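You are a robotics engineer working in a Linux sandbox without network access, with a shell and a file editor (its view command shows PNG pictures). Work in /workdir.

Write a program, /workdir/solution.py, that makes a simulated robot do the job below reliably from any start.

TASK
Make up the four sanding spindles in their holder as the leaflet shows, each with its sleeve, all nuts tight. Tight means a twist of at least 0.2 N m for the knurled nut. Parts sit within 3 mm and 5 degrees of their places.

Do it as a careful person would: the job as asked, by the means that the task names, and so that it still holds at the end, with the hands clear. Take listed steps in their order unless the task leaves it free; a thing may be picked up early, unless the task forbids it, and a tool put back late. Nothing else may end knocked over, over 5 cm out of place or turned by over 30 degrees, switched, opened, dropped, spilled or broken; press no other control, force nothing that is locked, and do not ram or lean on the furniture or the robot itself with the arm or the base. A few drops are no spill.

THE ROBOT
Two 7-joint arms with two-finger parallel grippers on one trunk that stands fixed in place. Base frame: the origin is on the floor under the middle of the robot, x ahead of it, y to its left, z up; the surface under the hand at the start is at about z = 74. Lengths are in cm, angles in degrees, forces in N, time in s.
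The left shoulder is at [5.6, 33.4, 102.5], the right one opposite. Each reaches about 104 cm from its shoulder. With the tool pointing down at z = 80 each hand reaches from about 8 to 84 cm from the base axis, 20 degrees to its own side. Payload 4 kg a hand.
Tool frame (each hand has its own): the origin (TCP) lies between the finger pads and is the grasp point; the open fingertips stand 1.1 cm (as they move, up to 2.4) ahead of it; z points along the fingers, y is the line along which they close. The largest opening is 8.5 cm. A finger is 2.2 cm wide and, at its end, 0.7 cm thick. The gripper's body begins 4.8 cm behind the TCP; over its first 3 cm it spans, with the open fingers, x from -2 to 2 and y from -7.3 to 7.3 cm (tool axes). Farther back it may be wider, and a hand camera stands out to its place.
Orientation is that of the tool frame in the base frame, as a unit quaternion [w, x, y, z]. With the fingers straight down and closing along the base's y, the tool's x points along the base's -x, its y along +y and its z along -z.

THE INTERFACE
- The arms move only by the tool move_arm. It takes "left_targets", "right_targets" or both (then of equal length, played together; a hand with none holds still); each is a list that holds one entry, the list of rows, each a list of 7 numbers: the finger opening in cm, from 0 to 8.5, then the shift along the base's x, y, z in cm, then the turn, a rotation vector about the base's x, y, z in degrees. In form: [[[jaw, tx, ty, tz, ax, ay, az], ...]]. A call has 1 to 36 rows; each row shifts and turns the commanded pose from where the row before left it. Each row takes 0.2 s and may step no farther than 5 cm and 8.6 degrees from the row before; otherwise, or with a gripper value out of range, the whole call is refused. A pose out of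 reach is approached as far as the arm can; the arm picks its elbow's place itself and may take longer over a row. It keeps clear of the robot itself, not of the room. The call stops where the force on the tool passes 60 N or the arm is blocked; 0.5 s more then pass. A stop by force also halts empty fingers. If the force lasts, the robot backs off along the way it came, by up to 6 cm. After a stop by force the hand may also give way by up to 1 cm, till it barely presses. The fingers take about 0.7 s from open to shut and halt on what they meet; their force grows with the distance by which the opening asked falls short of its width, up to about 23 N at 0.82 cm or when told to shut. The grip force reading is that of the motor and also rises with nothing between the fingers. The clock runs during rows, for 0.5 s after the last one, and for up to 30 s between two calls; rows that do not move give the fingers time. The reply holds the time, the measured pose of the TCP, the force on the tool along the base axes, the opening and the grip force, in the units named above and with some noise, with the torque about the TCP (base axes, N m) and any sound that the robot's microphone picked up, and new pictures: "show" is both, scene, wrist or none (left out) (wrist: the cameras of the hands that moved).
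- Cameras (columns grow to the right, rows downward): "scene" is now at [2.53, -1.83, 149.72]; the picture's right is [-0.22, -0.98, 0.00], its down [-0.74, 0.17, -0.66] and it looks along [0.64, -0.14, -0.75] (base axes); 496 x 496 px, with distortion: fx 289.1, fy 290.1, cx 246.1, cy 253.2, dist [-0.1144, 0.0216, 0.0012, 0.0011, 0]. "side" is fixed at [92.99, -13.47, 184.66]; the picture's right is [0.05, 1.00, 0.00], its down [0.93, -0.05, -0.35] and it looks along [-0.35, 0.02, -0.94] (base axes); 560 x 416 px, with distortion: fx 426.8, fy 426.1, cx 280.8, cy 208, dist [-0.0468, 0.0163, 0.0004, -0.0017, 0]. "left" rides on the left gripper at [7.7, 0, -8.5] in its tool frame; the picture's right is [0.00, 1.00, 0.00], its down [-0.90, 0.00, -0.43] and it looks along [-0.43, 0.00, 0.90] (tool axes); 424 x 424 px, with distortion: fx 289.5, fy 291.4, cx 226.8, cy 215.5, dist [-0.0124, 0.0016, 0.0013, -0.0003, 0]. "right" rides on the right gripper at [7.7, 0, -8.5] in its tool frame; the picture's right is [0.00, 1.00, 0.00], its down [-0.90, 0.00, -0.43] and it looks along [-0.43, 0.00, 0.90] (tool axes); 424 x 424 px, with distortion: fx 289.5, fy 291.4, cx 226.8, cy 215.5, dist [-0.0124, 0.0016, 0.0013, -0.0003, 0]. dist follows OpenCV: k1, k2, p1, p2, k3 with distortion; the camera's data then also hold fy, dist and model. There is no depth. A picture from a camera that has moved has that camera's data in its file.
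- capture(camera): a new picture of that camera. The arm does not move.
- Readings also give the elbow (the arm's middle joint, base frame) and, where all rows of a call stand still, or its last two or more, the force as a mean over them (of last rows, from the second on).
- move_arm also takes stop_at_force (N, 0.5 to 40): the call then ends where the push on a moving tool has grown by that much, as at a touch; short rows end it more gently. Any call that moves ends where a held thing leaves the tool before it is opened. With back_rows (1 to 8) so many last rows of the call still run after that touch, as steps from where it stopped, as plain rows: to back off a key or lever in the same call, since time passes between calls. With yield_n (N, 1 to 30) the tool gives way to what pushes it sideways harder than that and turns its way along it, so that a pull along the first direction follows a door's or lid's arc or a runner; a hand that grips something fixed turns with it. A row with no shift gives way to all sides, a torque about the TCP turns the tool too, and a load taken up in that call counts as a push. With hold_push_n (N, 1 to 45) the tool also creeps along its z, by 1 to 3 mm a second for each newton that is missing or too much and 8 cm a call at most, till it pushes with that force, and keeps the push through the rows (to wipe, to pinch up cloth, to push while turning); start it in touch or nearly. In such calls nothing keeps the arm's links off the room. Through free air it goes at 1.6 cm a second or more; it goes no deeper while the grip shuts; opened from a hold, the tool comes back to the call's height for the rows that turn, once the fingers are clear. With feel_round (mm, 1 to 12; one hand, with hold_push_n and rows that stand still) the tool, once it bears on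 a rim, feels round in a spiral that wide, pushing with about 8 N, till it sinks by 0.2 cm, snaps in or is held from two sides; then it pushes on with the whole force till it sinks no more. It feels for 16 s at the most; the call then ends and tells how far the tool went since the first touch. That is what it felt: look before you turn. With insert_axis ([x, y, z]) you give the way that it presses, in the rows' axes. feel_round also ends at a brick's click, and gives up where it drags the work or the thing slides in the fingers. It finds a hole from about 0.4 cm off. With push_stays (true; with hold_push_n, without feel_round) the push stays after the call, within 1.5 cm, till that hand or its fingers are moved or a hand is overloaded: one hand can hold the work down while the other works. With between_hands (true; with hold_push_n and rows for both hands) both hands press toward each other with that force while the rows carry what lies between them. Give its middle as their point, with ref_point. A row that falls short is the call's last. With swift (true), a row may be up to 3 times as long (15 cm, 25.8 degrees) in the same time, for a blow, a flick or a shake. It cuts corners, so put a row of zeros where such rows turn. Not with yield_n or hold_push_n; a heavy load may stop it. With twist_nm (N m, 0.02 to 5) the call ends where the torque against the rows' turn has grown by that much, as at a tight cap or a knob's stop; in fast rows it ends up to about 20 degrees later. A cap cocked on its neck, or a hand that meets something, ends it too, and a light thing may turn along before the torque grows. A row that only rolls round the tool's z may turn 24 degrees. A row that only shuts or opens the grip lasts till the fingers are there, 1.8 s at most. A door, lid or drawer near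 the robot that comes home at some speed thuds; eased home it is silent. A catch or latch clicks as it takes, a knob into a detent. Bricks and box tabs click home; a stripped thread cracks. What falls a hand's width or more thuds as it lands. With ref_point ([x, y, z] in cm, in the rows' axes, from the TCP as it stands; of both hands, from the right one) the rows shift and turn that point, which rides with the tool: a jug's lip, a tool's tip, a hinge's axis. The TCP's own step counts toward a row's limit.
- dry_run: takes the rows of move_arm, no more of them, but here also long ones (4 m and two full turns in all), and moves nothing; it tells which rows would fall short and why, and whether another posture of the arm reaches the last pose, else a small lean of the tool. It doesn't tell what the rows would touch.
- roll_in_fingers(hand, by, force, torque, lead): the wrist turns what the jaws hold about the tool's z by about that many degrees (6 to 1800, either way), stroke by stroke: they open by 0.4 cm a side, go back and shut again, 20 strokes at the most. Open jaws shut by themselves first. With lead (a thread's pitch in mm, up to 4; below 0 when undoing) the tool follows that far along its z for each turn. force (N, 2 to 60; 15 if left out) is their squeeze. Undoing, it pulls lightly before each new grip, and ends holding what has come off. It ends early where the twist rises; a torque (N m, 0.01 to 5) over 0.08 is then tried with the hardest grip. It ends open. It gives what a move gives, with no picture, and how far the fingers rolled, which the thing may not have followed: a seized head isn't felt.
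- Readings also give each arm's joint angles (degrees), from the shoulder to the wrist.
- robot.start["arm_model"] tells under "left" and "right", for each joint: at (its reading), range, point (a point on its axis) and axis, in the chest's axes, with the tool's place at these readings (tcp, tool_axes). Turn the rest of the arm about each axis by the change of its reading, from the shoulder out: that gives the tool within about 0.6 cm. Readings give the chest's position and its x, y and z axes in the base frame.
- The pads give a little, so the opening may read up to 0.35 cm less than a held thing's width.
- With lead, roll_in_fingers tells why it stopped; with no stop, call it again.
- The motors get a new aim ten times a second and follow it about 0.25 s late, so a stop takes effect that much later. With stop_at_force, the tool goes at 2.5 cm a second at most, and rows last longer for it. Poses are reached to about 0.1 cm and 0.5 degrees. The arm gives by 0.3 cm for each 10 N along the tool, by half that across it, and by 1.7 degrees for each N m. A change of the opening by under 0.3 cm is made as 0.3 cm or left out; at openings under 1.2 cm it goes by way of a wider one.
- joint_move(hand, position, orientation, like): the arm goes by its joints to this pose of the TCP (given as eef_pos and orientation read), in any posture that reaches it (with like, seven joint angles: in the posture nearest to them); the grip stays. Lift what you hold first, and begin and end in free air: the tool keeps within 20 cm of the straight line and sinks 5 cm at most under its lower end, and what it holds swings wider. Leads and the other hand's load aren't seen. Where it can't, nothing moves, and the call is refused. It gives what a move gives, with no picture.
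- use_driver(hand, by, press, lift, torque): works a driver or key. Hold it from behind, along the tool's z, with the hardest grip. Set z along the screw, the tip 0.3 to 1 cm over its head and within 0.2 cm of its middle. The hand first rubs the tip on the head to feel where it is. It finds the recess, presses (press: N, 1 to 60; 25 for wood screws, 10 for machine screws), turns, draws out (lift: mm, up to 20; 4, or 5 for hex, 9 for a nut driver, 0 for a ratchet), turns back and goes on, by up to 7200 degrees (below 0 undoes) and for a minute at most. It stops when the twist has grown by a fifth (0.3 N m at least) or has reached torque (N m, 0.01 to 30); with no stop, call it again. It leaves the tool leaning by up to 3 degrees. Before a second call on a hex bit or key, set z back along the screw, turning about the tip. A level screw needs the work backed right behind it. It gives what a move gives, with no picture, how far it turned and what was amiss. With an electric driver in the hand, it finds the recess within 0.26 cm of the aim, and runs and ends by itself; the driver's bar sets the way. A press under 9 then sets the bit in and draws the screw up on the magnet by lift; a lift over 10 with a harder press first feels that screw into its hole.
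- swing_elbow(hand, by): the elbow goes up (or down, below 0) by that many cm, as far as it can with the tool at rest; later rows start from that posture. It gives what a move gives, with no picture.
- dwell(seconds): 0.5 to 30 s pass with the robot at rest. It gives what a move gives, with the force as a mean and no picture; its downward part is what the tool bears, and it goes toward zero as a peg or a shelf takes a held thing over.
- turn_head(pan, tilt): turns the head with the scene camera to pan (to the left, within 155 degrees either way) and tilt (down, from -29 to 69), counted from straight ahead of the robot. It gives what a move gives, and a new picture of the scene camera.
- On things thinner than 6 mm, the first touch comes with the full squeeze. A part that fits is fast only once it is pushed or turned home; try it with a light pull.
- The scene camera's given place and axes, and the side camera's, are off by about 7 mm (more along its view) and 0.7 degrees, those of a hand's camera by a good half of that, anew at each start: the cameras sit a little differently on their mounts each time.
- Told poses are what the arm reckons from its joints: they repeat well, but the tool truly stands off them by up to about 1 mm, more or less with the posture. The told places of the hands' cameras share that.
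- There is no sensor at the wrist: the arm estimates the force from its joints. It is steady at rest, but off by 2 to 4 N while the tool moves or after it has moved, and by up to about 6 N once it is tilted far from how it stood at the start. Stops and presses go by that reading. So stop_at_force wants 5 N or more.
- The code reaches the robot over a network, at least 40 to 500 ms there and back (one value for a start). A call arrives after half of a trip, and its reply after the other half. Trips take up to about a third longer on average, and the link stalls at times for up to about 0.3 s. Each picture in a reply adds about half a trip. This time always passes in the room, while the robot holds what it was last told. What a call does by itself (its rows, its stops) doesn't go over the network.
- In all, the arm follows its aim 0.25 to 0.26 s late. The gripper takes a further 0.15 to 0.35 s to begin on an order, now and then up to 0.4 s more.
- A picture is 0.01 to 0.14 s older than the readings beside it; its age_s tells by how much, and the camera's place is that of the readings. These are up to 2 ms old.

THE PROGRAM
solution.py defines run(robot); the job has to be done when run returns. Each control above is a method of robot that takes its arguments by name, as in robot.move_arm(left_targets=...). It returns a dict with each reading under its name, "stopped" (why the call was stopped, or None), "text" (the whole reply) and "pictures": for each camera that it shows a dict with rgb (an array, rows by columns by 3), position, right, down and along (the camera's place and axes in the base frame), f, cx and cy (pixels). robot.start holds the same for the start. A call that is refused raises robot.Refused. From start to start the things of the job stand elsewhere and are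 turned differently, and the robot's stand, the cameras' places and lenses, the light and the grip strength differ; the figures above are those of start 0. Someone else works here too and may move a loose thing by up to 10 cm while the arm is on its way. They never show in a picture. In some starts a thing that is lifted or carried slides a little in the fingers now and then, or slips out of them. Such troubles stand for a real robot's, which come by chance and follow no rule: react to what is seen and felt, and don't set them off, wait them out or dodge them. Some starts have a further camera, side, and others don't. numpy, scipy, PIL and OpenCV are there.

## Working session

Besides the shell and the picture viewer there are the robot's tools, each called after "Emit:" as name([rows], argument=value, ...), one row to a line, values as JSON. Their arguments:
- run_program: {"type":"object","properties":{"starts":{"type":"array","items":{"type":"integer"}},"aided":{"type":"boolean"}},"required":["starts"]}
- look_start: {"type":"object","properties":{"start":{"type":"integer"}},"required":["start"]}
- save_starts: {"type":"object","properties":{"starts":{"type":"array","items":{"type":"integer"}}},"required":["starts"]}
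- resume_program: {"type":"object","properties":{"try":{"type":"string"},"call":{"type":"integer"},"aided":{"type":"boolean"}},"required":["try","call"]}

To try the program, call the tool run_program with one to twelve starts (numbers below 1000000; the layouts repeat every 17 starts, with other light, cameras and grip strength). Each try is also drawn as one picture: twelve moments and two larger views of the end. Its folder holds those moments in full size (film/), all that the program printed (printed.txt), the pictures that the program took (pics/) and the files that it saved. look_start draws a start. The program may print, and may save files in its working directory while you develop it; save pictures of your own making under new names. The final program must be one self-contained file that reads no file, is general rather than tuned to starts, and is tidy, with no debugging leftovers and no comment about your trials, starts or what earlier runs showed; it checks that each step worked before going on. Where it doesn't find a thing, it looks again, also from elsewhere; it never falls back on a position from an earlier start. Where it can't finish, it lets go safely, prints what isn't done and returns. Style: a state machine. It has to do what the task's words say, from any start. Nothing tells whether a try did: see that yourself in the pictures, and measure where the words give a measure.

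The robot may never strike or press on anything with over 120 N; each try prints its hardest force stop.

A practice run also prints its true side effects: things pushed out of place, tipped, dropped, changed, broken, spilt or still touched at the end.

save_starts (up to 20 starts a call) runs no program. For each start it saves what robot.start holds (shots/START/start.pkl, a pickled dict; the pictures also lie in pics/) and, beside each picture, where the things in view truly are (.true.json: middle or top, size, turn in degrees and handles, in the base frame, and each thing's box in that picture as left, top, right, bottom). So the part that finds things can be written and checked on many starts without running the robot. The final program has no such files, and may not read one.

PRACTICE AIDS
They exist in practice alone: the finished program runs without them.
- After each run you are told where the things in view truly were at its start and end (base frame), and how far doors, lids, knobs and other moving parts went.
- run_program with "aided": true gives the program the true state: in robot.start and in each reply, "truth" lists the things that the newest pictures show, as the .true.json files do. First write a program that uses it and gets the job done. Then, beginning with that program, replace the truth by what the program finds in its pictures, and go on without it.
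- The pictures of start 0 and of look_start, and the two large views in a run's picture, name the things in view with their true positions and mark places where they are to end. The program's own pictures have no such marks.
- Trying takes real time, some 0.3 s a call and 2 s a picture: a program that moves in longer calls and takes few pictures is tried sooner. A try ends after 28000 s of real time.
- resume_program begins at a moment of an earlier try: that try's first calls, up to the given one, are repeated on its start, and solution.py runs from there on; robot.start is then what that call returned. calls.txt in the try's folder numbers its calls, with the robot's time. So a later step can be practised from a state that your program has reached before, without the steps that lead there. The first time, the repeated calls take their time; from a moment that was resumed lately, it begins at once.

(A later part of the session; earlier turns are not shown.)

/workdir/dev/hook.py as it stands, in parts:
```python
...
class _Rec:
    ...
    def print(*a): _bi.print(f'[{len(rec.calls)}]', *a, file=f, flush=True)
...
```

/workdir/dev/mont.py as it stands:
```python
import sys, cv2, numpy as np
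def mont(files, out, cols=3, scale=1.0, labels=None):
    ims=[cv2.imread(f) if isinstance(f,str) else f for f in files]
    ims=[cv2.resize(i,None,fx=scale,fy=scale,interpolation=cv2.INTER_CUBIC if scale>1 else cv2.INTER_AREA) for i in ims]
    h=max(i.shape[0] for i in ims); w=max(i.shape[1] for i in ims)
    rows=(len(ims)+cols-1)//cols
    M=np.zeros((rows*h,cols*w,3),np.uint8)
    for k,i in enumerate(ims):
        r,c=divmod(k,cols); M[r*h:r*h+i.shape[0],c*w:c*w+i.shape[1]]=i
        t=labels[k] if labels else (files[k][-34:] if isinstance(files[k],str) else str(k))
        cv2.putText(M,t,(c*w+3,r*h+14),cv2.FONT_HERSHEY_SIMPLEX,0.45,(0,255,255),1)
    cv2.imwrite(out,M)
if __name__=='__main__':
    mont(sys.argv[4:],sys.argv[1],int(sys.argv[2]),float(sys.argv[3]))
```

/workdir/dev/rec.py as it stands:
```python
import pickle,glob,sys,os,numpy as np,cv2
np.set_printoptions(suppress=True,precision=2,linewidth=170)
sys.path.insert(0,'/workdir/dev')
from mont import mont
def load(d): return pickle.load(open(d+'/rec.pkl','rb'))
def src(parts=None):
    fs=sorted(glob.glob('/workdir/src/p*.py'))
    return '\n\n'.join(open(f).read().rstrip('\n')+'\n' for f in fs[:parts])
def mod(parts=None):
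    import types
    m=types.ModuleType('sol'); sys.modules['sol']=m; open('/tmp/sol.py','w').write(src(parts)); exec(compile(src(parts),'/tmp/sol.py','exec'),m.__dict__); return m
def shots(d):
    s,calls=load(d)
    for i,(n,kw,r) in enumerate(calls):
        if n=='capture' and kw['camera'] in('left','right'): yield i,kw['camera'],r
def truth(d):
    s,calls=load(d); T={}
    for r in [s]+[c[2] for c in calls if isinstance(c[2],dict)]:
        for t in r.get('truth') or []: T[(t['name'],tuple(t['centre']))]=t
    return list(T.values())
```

View /workdir/dev/m.png

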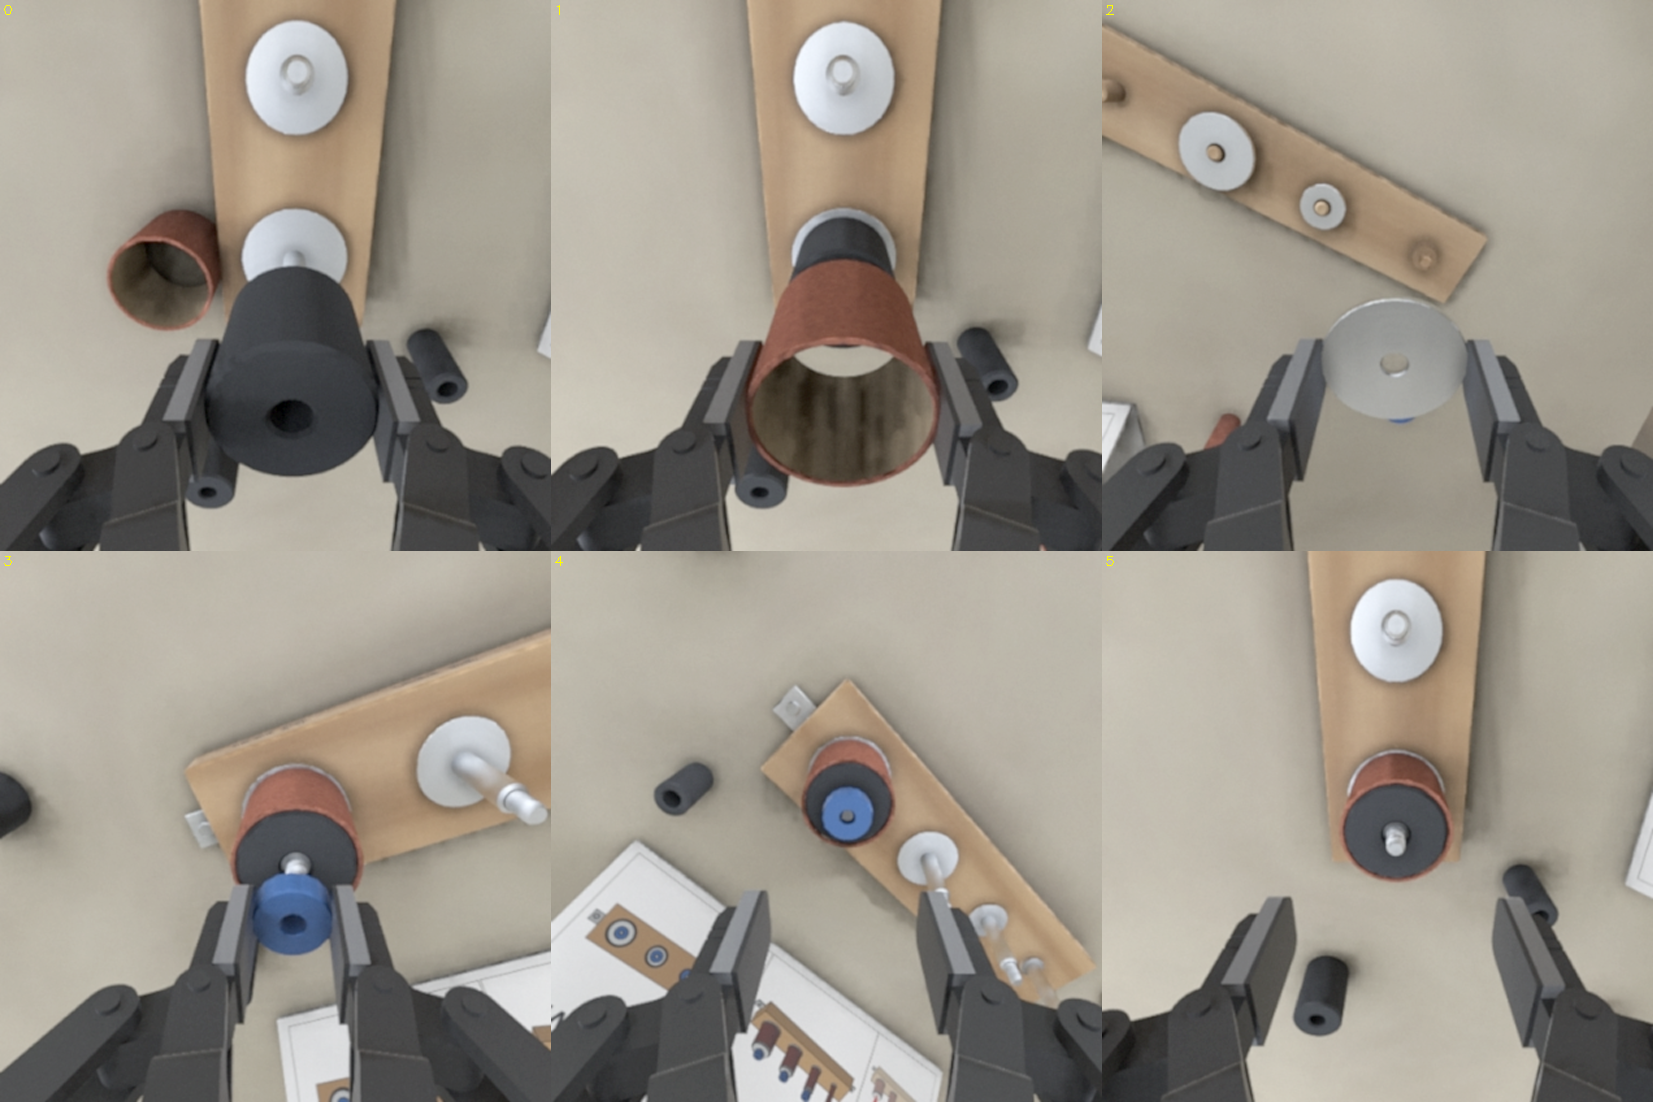

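```bash
cd /workdir && python3 - <<'EOF'
s=open('dev/rec.py').read()
s=s.replace("""    for i,(n,kw,r) in enumerate(calls):
        if n=='capture' and kw['camera'] in('left','right'): yield i,kw['camera'],r
""","""    last=s
    for i,(n,kw,r) in enumerate(calls):
        if isinstance(r,dict) and 'left_eef_pos' in r: last=r
        if n=='capture' and kw['camera'] in('left','right'): yield i,kw['camera'],{**last,**r}
""")
open('dev/rec.py','w').write(s)
EOF
python3 - <<'EOF'
import sys; sys.path.insert(0,'/workdir/dev')
from rec import *
from scipy.spatial.transform import Rotation as Rot
A=[]
print(load('runs/007_start0')[1][1][2].keys())
for d in sorted(glob.glob('/workdir/runs/007*')):
    for i,h,r in shots(d):
        p=r['pictures'][h]; q=r[h+'_orientation']; R=Rot.from_quat([*q[1:],q[0]]).as_matrix()
        M=R.T@np.column_stack([p['right'],p['down'],p['along']])
        A.append([*Rot.from_matrix(M).as_euler('xyz',degrees=True),*(R.T@(np.array(p['position'])-r[h+'_eef_pos']))])
        m=np.median(p['rgb'][:230].reshape(-1,3),0)+4.; print(d[-7:],h,m,np.log(m[[0,2]]/m[1]).round(3),r[h+'_opening'],p['cx'],p['cy'],p['f'],p['fy'],np.array(A[-1][3:]))
print(np.mean(A,0).round(3),np.std(A,0))
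EOF
```

```text
dict_keys(['stopped', 'text', 'taken', 'truth', 'pictures'])
_start0 right [161. 150. 130.] [ 0.07 -0.14] 8.53 226.8 215.5 289.5 291.4 [ 7.65 -0.03 -8.5 ]
_start0 left [125. 131. 118.] [-0.05 -0.1 ] 8.53 226.8 215.5 289.5 291.4 [ 7.59  0.06 -8.51]
_start0 left [132. 137. 124.] [-0.04 -0.1 ] 8.53 226.8 215.5 289.5 291.4 [ 7.6   0.04 -8.53]
_start0 right [161. 148. 128.] [ 0.08 -0.14] 8.53 226.8 215.5 289.5 291.4 [ 7.65 -0.03 -8.48]
_start0 right [150. 134. 115.] [ 0.11 -0.15] 8.53 226.8 215.5 289.5 291.4 [ 7.62 -0.02 -8.5 ]
_start1 right [163. 155. 135.] [ 0.05 -0.14] 8.53 226.8 215.5 289.5 291.4 [ 7.72 -0.02 -8.49]
_start1 left [149. 139. 122.] [ 0.07 -0.13] 8.53 226.8 215.5 289.5 291.4 [ 7.75  0.02 -8.44]
_start1 left [150. 140. 122.] [ 0.07 -0.14] 8.53 226.8 215.5 289.5 291.4 [ 7.72  0.   -8.44]
_start1 right [140. 131. 114.] [ 0.07 -0.14] 8.53 226.8 215.5 289.5 291.4 [ 7.73  0.11 -8.48]
_start1 right [143. 133. 116.] [ 0.07 -0.14] 8.53 226.8 215.5 289.5 291.4 [ 7.7   0.11 -8.44]
start15 right [134. 121.  97.] [ 0.1  -0.22] 8.51 226.8 215.5 289.5 291.4 [ 7.76 -0.02 -8.42]
start15 left [144. 134. 110.] [ 0.07 -0.2 ] 8.51 226.8 215.5 289.5 291.4 [ 7.57 -0.07 -8.51]
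start15 left [152. 141. 116.] [ 0.07 -0.2 ] 8.51 226.8 215.5 289.5 291.4 [ 7.58 -0.05 -8.46]
start15 right [131. 117.  94.] [ 0.11 -0.22] 8.51 226.8 215.5 289.5 291.4 [ 7.74 -0.08 -8.46]
start15 right [127. 113.  91.] [ 0.12 -0.22] 8.51 226.8 215.5 289.5 291.4 [ 7.73 -0.07 -8.47]
_start2 right [133. 125. 109.] [ 0.06 -0.14] 8.53 226.8 215.5 289.5 291.4 [ 7.64 -0.09 -8.52]
_start2 left [137. 132. 116.] [ 0.04 -0.13] 8.53 226.8 215.5 289.5 291.4 [ 7.57  0.01 -8.51]
_start2 left [126. 121. 106.] [ 0.04 -0.13] 8.53 226.8 215.5 289.5 291.4 [ 7.55 -0.01 -8.53]
_start2 right [148. 139. 120.] [ 0.06 -0.15] 8.53 226.8 215.5 289.5 291.4 [ 7.69 -0.07 -8.52]
_start2 right [135. 126. 109.] [ 0.07 -0.14] 8.53 226.8 215.5 289.5 291.4 [ 7.66 -0.06 -8.5 ]
[-25.51  -0.02  89.99   7.66  -0.01  -8.49] [0.06 0.09 0.07 0.07 0.06 0.03]
```

```bash
cd /workdir && cat > src/p0_model.py <<'EOF'
"""Make up the four sanding spindles: drums, sleeves, washers, then the nuts.

Lengths are in cm and angles in degrees, in the robot's base frame unless said otherwise.
"""
import math
from dataclasses import dataclass, field, replace

import cv2
import numpy as np
from scipy.ndimage import gaussian_filter1d, map_coordinates, maximum_filter
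from scipy.optimize import least_squares
from scipy.spatial.transform import Rotation

UP = np.array([0.0, 0.0, 1.0])


def turn(axis, degrees):
    return Rotation.from_euler(axis, degrees, degrees=True).as_matrix()


def heading(degrees):
    return np.array([math.cos(math.radians(degrees)), math.sin(math.radians(degrees)), 0.0])


def apart(a, b):
    """Level distance between points."""
    return np.linalg.norm(np.asarray(a)[..., :2] - np.asarray(b)[..., :2], axis=-1)


def corners(xs, ys, zs):
    return np.array([[x, y, z] for x in xs for y in ys for z in zs], float)


# ---------------------------------------------------------------- the things of the job

@dataclass(frozen=True)
class Kind:
    family: str
    size: str
    radius: float
    height: float

    def __str__(self):
        return f"{self.size} {self.family}".strip()

    @property
    def profile(self):
        """(radius, height) of the circles whose hull is the outer shape."""
        r, h = self.radius, self.height
        if self.family == "drum":
            return (r - 0.15, 0.0), (r, 0.15), (r, h - 0.15), (r - 0.15, h)
        if self.family == "nut":
            return (0.7, 0.0), (r, 0.5), (r, h)
        return (r, 0.0), (r, h)


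SIZES = ("thin", "small", "medium", "large")
DRUMS = [Kind("drum", s, r, 5.0) for s, r in zip(SIZES[1:], (1.25, 1.9, 2.5))]
SLEEVES = [Kind("sleeve", s, r, 5.0) for s, r in zip(SIZES, (0.81, 1.45, 2.1, 2.7))]
WASHERS = [Kind("washer", s, r, 0.3) for s, r in zip(SIZES[1:], (1.2, 1.85, 2.45))]
NUT = Kind("nut", "", 1.35, 1.5)
FAMILIES = {"drum": DRUMS, "sleeve": SLEEVES, "washer": WASHERS, "nut": [NUT]}

# The holder, along its length from the thin spindle; heights are above the table.
SPINDLE_AT = np.array([0.0, 7.0, 15.0, 23.78])
FLANGE_RADII = np.array([1.0, 1.65, 2.3, 2.9])
HOLDER_ENDS, HOLDER_HALF_WIDTH = (-3.7, 28.3), 4.25
FLANGE_EDGE, FLANGE_TOP, SHOULDER, DRUM_TOP, SPINDLE_TIP = 3.1, 3.2, 8.0, 8.2, 9.6
WASHER_SEAT, STAND_TOP = 2.2, 2.8
LEAFLET_HALF_WIDTH, LEAFLET_HEIGHT, LEAFLET_DEPTH, LEAFLET_LEAN = 21.0, 26.5, 20.0, 26.0


@dataclass(eq=False)
class Solid:
    """A round thing of some kind: the middle of its foot, and its axis from foot to top."""
    kind: Kind
    foot: np.ndarray
    axis: np.ndarray = field(default_factory=UP.copy)
    grown: float = 0.0          # by how much its radius appears larger than the kind's
    support: float = 0.0        # share of its visible outline that a picture confirmed
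    visible: float = 0.0        # share of its outline that was visible

    @property
    def middle(self):
        return self.foot + self.axis * self.kind.height / 2

    @property
    def tilt(self):
        return math.degrees(math.acos(np.clip(self.axis[2], -1, 1)))

    def points(self, margin=0.0, count=48):
        u = np.cross(self.axis, [0.6, 0.64, 0.48])
        u /= np.linalg.norm(u)
        angle = np.arange(count)[:, None] * 2 * np.pi / count
        ring = np.cos(angle) * u + np.sin(angle) * np.cross(self.axis, u)
        return np.concatenate([self.foot + h * self.axis + (r + self.grown + margin) * ring
                               for r, h in self.kind.profile])


# ---------------------------------------------------------------- the hand

OPEN = 8.5
CAMERA_AT = np.array([7.7, 0.0, -8.5])
CAMERA_AXES = turn("xyz", [-25.5, 0, 90])
WRIST_BEHIND = 30.95
PAD_HALF_WIDTH, PAD_THICKNESS, PAD_LENGTH = 1.1, 0.75, 3.75


def fingertip(opening):
    """How far the fingertips stand ahead of the TCP: the fingers swing on 5.72 cm links."""
    return math.sqrt(5.72 ** 2 - (opening / 2 - 0.57) ** 2) - 3.28


def attitude(yaw, lean):
    """Tool axes: pointing down, leaning towards the camera's side, then turned about the vertical."""
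    return turn("z", yaw) @ np.diag([-1.0, 1.0, -1.0]) @ turn("y", lean)


def finger_blocks(opening):
    """Convex blocks that enclose pads and linkages, in the tool frame."""
    inner, tip = opening / 2, fingertip(opening)
    blocks = []
    for side in (-1, 1):
        pad = corners((-1.1, 1.1), (inner, inner + PAD_THICKNESS), (tip - PAD_LENGTH, tip))
        back = np.r_[corners((-0.8, 0.8), (inner + 1.1,), (tip - 0.6,)),
                     corners((-1.4, 1.4), (inner, inner + 2.6), (tip - 3.9,))]
        links = np.r_[corners((-1.9, 1.9), (inner, inner + 2.8), (tip - 3.5,)),
                      corners((-2.0, 2.0), (min(inner, 1.2), 7.3), (-6.0,))]
        blocks += [block * [1, side, 1] for block in (pad, back, links)]
    return blocks
EOF
cat > src/p1_view.py <<'EOF'
# ---------------------------------------------------------------- pictures

class View:
    """A picture of a hand camera. `mount` is that camera's shift and turn off its told place."""

    def __init__(self, picture, tcp, opening, mount):
        self.rgb = np.asarray(picture["rgb"], np.float32)
        self.tcp, self.opening, self.mount = np.array(tcp, float), opening, mount
        u, _, vt = np.linalg.svd(np.column_stack([picture[k] for k in ("right", "down", "along")]))
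        self.tool = u @ vt @ CAMERA_AXES.T
        self.focus = np.array([picture["f"], picture.get("fy", picture["f"])])
        self.centre = np.array([picture["cx"], picture["cy"]])
        self.dist = np.array(picture.get("dist", np.zeros(5)), float)
        self.place()
        self.fingers = self.cover([self.tcp + b @ self.tool.T for b in finger_blocks(opening)], 2)
        self._sort_colours()

    def place(self, mount=None):
        mount = self.mount if mount is None else mount
        self.eye = self.tcp + self.tool @ (CAMERA_AT + CAMERA_AXES @ mount[:3])
        self.axes = self.tool @ CAMERA_AXES @ Rotation.from_rotvec(np.radians(mount[3:])).as_matrix()

    def project(self, points):
        local = (np.asarray(points, float) - self.eye) @ self.axes
        flat = np.clip(local[..., :2] / np.maximum(local[..., 2:], 0.05), -2.5, 2.5)
        x, y = flat[..., 0], flat[..., 1]
        k1, k2, p1, p2, k3 = self.dist
        r2 = x * x + y * y
        gain = 1 + r2 * (k1 + r2 * (k2 + r2 * k3))
        bent = np.stack([x * gain + 2 * p1 * x * y + p2 * (r2 + 2 * x * x),
                         y * gain + 2 * p2 * x * y + p1 * (r2 + 2 * y * y)], -1)
        return bent * self.focus + self.centre

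    def cover(self, solids, margin=0):
        """Mask of the pixels that the hulls of these sets of points cover."""
        mask = np.zeros(self.rgb.shape[:2], np.uint8)
        for points in solids:
            cv2.fillConvexPoly(mask, cv2.convexHull(np.int32(self.project(points).round())), 1)
        return grow(mask, margin)

    def sample(self, image, pixels, outside=0.0):
        return map_coordinates(np.asarray(image, np.float32), [pixels[..., 1], pixels[..., 0]], order=1, cval=outside)

    def lay_flat(self, images, grid):
        """The images as they fall on a level grid of points."""
        pixels = self.project(grid).astype(np.float32)
        return [cv2.remap(np.asarray(image, np.float32), pixels, None, cv2.INTER_LINEAR) for image in images]

    def _sort_colours(self):
        """Sorts the pixels by their colour relative to the table top, the commonest pale dull colour."""
        logs = np.log(cv2.GaussianBlur(self.rgb, (0, 0), 0.8) + 4)
        tones = np.dstack([logs[..., 0] - logs[..., 1], logs[..., 2] - logs[..., 1], logs.mean(2)])
        some = tones[~self.fingers][::7]
        some = some[some[:, 2] > np.median(some[:, 2]) - 0.5]
        votes, reds, blues = np.histogram2d(some[:, 0], some[:, 1], bins=40, range=[[-0.2, 0.3], [-0.4, 0.1]])
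        i, j = np.unravel_index(cv2.GaussianBlur(votes, (0, 0), 1.5).argmax(), votes.shape)
        near = np.hypot(some[:, 0] - reds[i], some[:, 1] - blues[j]) < 0.06
        red, blue, light = np.moveaxis(tones - np.median(some[near], axis=0), 2, 0)
        self.redness = red + 0.8 * blue
        self.blue = blue - red > 0.6
        self.red = (self.redness > 0.2) & (red > 0.15)
        self.dark = (light < -0.8) & ~self.blue
        plain = ~(self.blue | self.red | self.dark)
        self.wood = plain & (red - blue > 0.22) & (red > 0.08)
        self.pale = plain & (blue - 0.5 * red > 0.075)
        self.paper = self.pale & (light > 0.05)
        self.table = plain & (np.abs(red) < 0.08) & (np.abs(blue + 0.02) < 0.09)

    def contrast(self, family):
        """An image that rises from a part of this family to its surroundings."""
        red, green, blue = np.moveaxis(self.rgb, 2, 0)
        return {"drum": green, "sleeve": green, "nut": red, "washer": 3 * (red - blue), "flange": 3 * (red - blue)}[family]


def grow(mask, margin):
    mask = np.asarray(mask, np.uint8)
    if margin:
        mask = cv2.dilate(mask, cv2.getStructuringElement(cv2.MORPH_ELLIPSE, (2 * margin + 1,) * 2))
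    return mask.astype(bool)


def level_grid(low, high, cell, z):
    xs, ys = (np.arange(a, b, cell) for a, b in zip(low, high))
    return np.stack(np.meshgrid(xs, ys, [z], indexing="ij"), -1)[:, :, 0]


def outline(view, points, count=80):
    """Spots along the outline of a convex solid, their pixels, and the outward normals there."""
    pixels = view.project(points)
    hull = cv2.convexHull(pixels.astype(np.float32), returnPoints=False)[:, 0]
    hull = np.append(hull, hull[0])
    run = np.r_[0, np.cumsum(np.linalg.norm(np.diff(pixels[hull], axis=0), axis=1))]
    stops = np.linspace(0, run[-1], count, endpoint=False)
    spots = np.column_stack([np.interp(stops, run, points[hull, k]) for k in range(3)])
    pixels = view.project(spots)
    normals = (np.roll(pixels, -1, 0) - np.roll(pixels, 1, 0))[:, ::-1] * [1, -1]
    normals /= np.linalg.norm(normals, axis=1, keepdims=True) + 1e-9
    return spots, pixels, normals * np.sign(((pixels - pixels.mean(0)) * normals).sum())


def find_edges(view, image, pixels, normals, reach):
    """Along each normal: how far out the steepest rise of the image lies, and how steep it is."""
    steps = np.arange(-reach - 2, reach + 2.01, 0.25)
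    profile = view.sample(image, pixels[:, None] + steps[:, None] * normals[:, None])
    slope = 4 * gaussian_filter1d(profile, 3, axis=1, order=1, mode="nearest")
    peak = slope[:, 8:-8].argmax(1) + 8
    before, at, after = (slope[np.arange(len(peak)), peak + k] for k in (-2, 0, 2))
    offset = steps[peak] + 0.5 * np.clip(0.5 * (before - after) / np.minimum(before - 2 * at + after, -1e-6), -1, 1)
    return offset, np.where((peak > 8) & (peak < len(steps) - 9), at, 0.0)


def in_sight(view, pixels, hidden, border=5):
    size = np.array(view.rgb.shape[1::-1])
    return ((pixels > border) & (pixels < size - 1 - border)).all(-1) & (view.sample(hidden, pixels, 1) < 0.5)


def fit_solid(view, solid, hidden, slack, reach=(6, 3, 2), image=None):
    """Moves a solid until its outline lies on edges of the picture.

    `slack` tells how far x, y, z, the tilts about x and y, and the radius may be off at the outset.
    """
    image = view.contrast(solid.kind.family) if image is None else image
    slack = np.array(slack, float) * [1, 1, 1, math.radians(1), math.radians(1), 1]
    change, fitted = np.zeros(6), solid
    for width in reach:
        spots, pixels, normals = outline(view, fitted.points())
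        seen = in_sight(view, pixels, hidden)
        offset, steepness = find_edges(view, image, pixels, normals, width)
        found = seen & (steepness > 3)
        if found.sum() < 8:
            return replace(solid, support=0.0, visible=seen.mean())
        arm = spots - fitted.middle
        radial = arm - np.outer(arm @ fitted.axis, fitted.axis)
        radial /= np.linalg.norm(radial, axis=1, keepdims=True) + 1e-9
        motions = [*np.eye(3), np.cross([1, 0, 0], arm), np.cross([0, 1, 0], arm), radial]
        jacobian = np.column_stack([((view.project(spots + 1e-3 * m) - pixels) * normals).sum(1) * 1e3
                                    for m in motions]) * slack
        wanted, rest = offset + jacobian @ change, offset
        for spread in np.geomspace(width, 0.6, 8):
            weight = found / (1 + (rest / spread) ** 2) ** 2
            change = np.linalg.solve(jacobian.T * weight @ jacobian + np.eye(6), jacobian.T * weight @ wanted)
            rest = wanted - jacobian @ change
        moved = change * slack
        axis = Rotation.from_rotvec([*moved[3:5], 0]).apply(solid.axis)
        fitted = replace(solid, foot=solid.middle + moved[:3] - axis * solid.kind.height / 2, axis=axis,
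                         grown=solid.grown + moved[5], visible=seen.mean(),
                         support=(found & (np.abs(rest) < 1.2)).sum() / seen.sum())
    return fitted
EOF
cat > dev/v1.py <<'EOF'
from rec import *
S=mod()
ims=[]
def show(v):
    im=(255*(v.rgb[...,::-1]/255)**0.6).astype(np.uint8).copy()
    cs,_=cv2.findContours(v.fingers.astype(np.uint8),cv2.RETR_LIST,cv2.CHAIN_APPROX_NONE); cv2.drawContours(im,cs,-1,(0,255,0),1)
    c=np.zeros_like(im)+40
    for m,col in [(v.table,(110,110,110)),(v.wood,(0,160,255)),(v.pale,(220,220,160)),(v.paper,(255,255,255)),(v.dark,(0,0,0)),(v.red,(0,0,255)),(v.blue,(255,0,0))]: c[m]=col
    return im,c
if __name__=='__main__':
    vs=[]
    for d,k in [('007_start0',3),('007_start2',4),('007_start1',1)]:
        i,h,r=list(shots('/workdir/runs/'+d))[k]; vs.append(S.View(r['pictures'][h],r[h+'_eef_pos'],r[h+'_opening'],np.zeros(6)))
    cal=pickle.load(open('/workdir/dev/cal9b.pkl','rb'))[0]
    for n in ['large sanding sleeve_over','nut_over']:
        d=pickle.load(open('/workdir/runs/006_start9/'+n+'.pkl','rb')); vs.append(S.View(d['pic'],d['pos'],d['opening'],cal))
    o=[show(v) for v in vs]
    mont([a for a,b in o]+[b for a,b in o],'/workdir/dev/m.png',5,0.9)
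EOF
python3 dev/v1.py
```

```text
(no output)
```

View /workdir/dev/m.png

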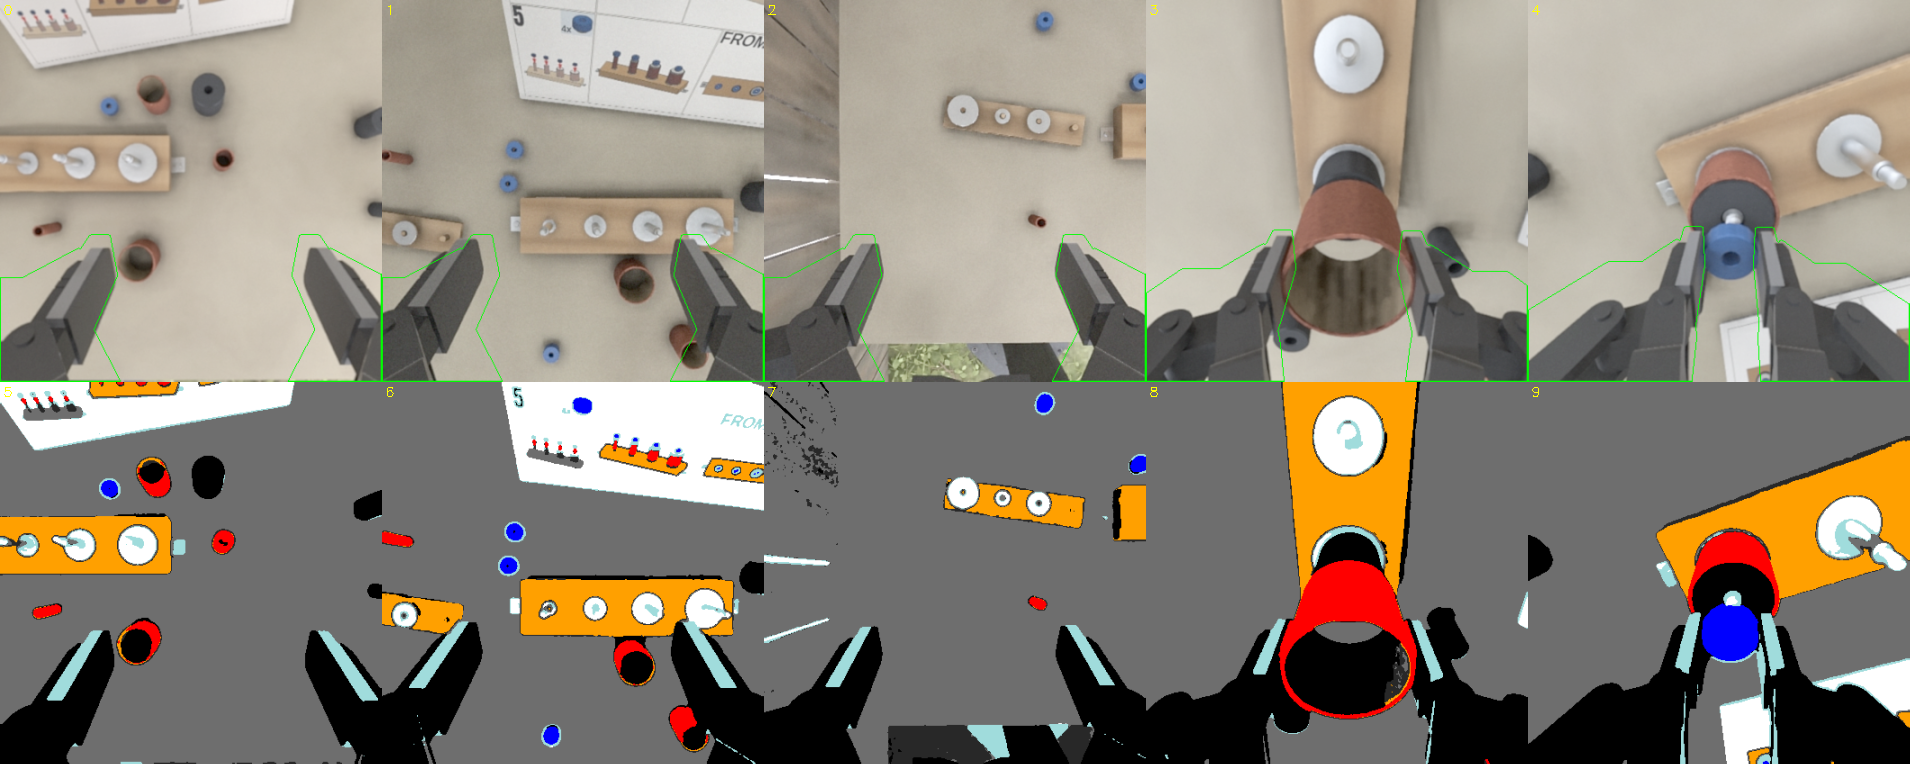

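```bash
cd /workdir && ls runs/003_start9 | tr '\n' ' '; cat > dev/v2.py <<'EOF'
from rec import *
S=mod()
cal=pickle.load(open('/workdir/dev/cal9b.pkl','rb'))[0]
ims=[]
for n in ['003_start9/c03','006_start9/wtable']:
    d=pickle.load(open('/workdir/runs/'+n+'.pkl','rb')); v=S.View(d['pic'],d['pos'],d['opening'],cal); print(d['opening'])
    Z=4; im=cv2.resize((255*(v.rgb[...,::-1]/255)**0.5).astype(np.uint8),None,fx=Z,fy=Z,interpolation=cv2.INTER_CUBIC)
    for k,b in enumerate(S.finger_blocks(v.opening)):
        uv=(v.project(v.tcp+b@v.tool.T)+.5)*Z-.5
        if k%3==0:
            for i in range(8):
                for j in (1,2,4):
                    if not i&j: cv2.line(im,tuple(np.int32(uv[i])),tuple(np.int32(uv[i|j])),(0,255,0),1)
        else: cv2.polylines(im,[cv2.convexHull(np.int32(uv))],True,(0,0,255) if k%3==1 else (255,0,0),1)
    ims.append(im[235*Z:])
cv2.imwrite('/workdir/dev/m.png',np.vstack(ims))
EOF
python3 dev/v2.py
```

```text
c00.pkl c01.pkl c02.pkl c03.pkl c04.pkl c05.pkl c06.pkl c07.pkl c08.pkl c09.pkl c10.pkl c11.pkl c12.pkl c13.pkl c14.pkl c15.pkl c16.pkl c17.pkl c18.pkl calls.txt film film.png fing0.pkl fing1.3.pkl fing2.5.pkl fing4.pkl fing5.5.pkl fing7.pkl fing8.5.pkl pics printed.txt solution.py Traceback (most recent call last):
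  File "/workdir/dev/v2.py", line 6, in <module>
    d=pickle.load(open('/workdir/runs/'+n+'.pkl','rb')); v=S.View(d['pic'],d['pos'],d['opening'],cal); print(d['opening'])
                                                                                    ~^^^^^^^^^^^
KeyError: 'opening'
```

View /workdir/dev/m.png

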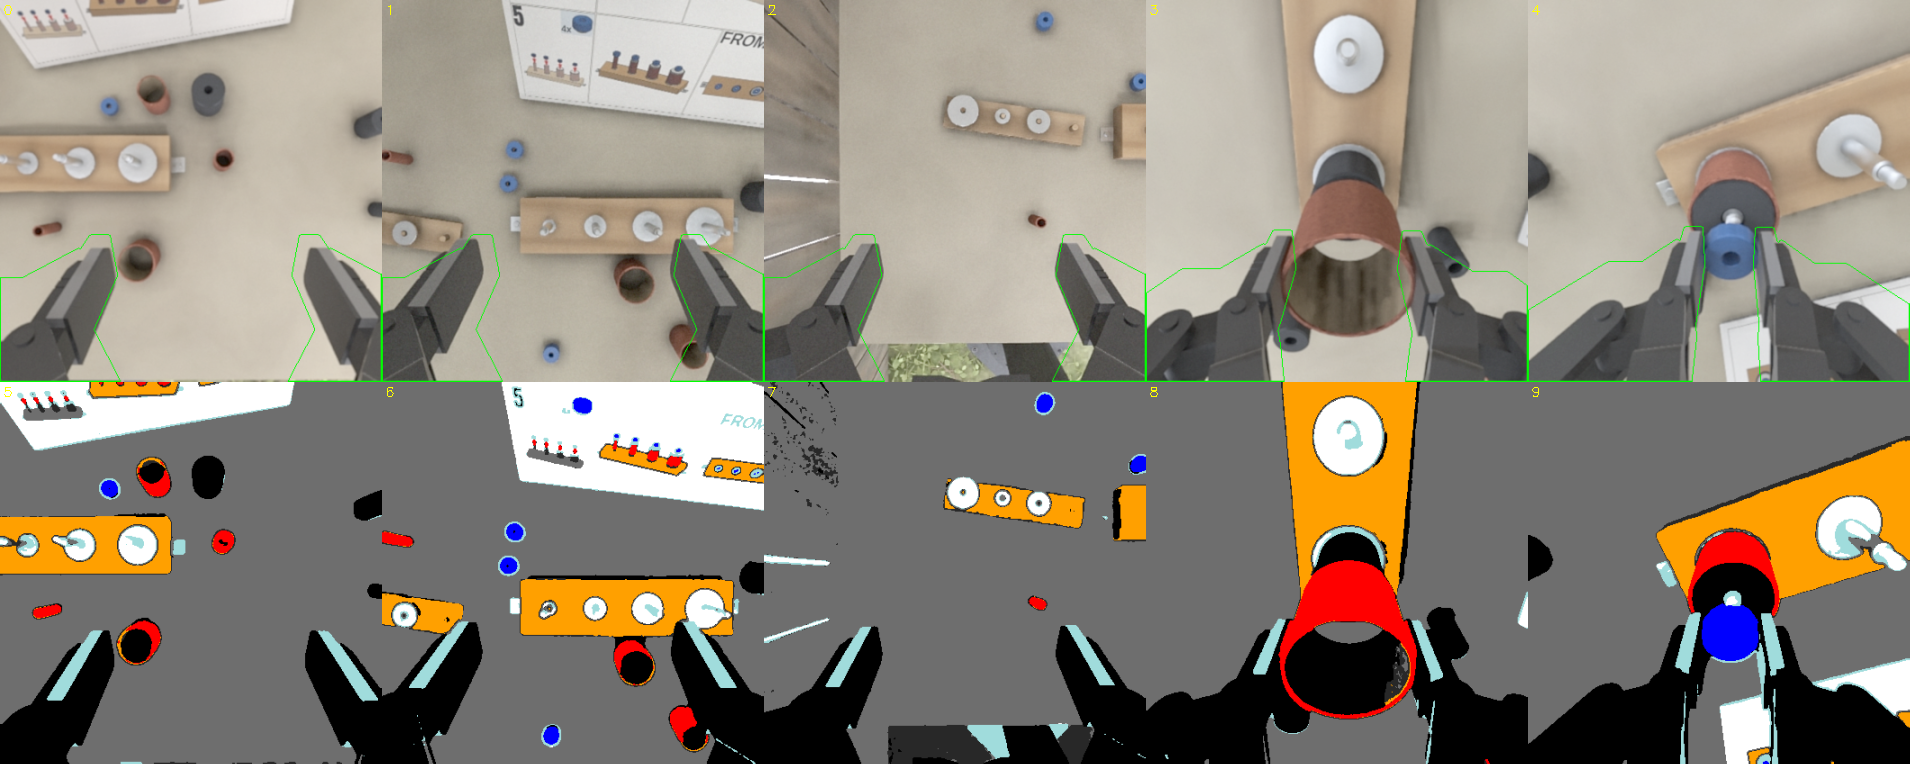

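```bash
cd /workdir && sed -i "s/d\['opening'\],cal); print(d\['opening'\])/d.get('opening',8.53),cal)/; s#003_start9/c03#003_start9/fing8.5#; s#006_start9/wtable#003_start9/fing2.5#; s/d.get('opening',8.53)/min(8.53,float(n[15:])+.03)/; s/Z=4/Z=3/" dev/v2.py && python3 dev/v2.py
```

```text
(no output)
```

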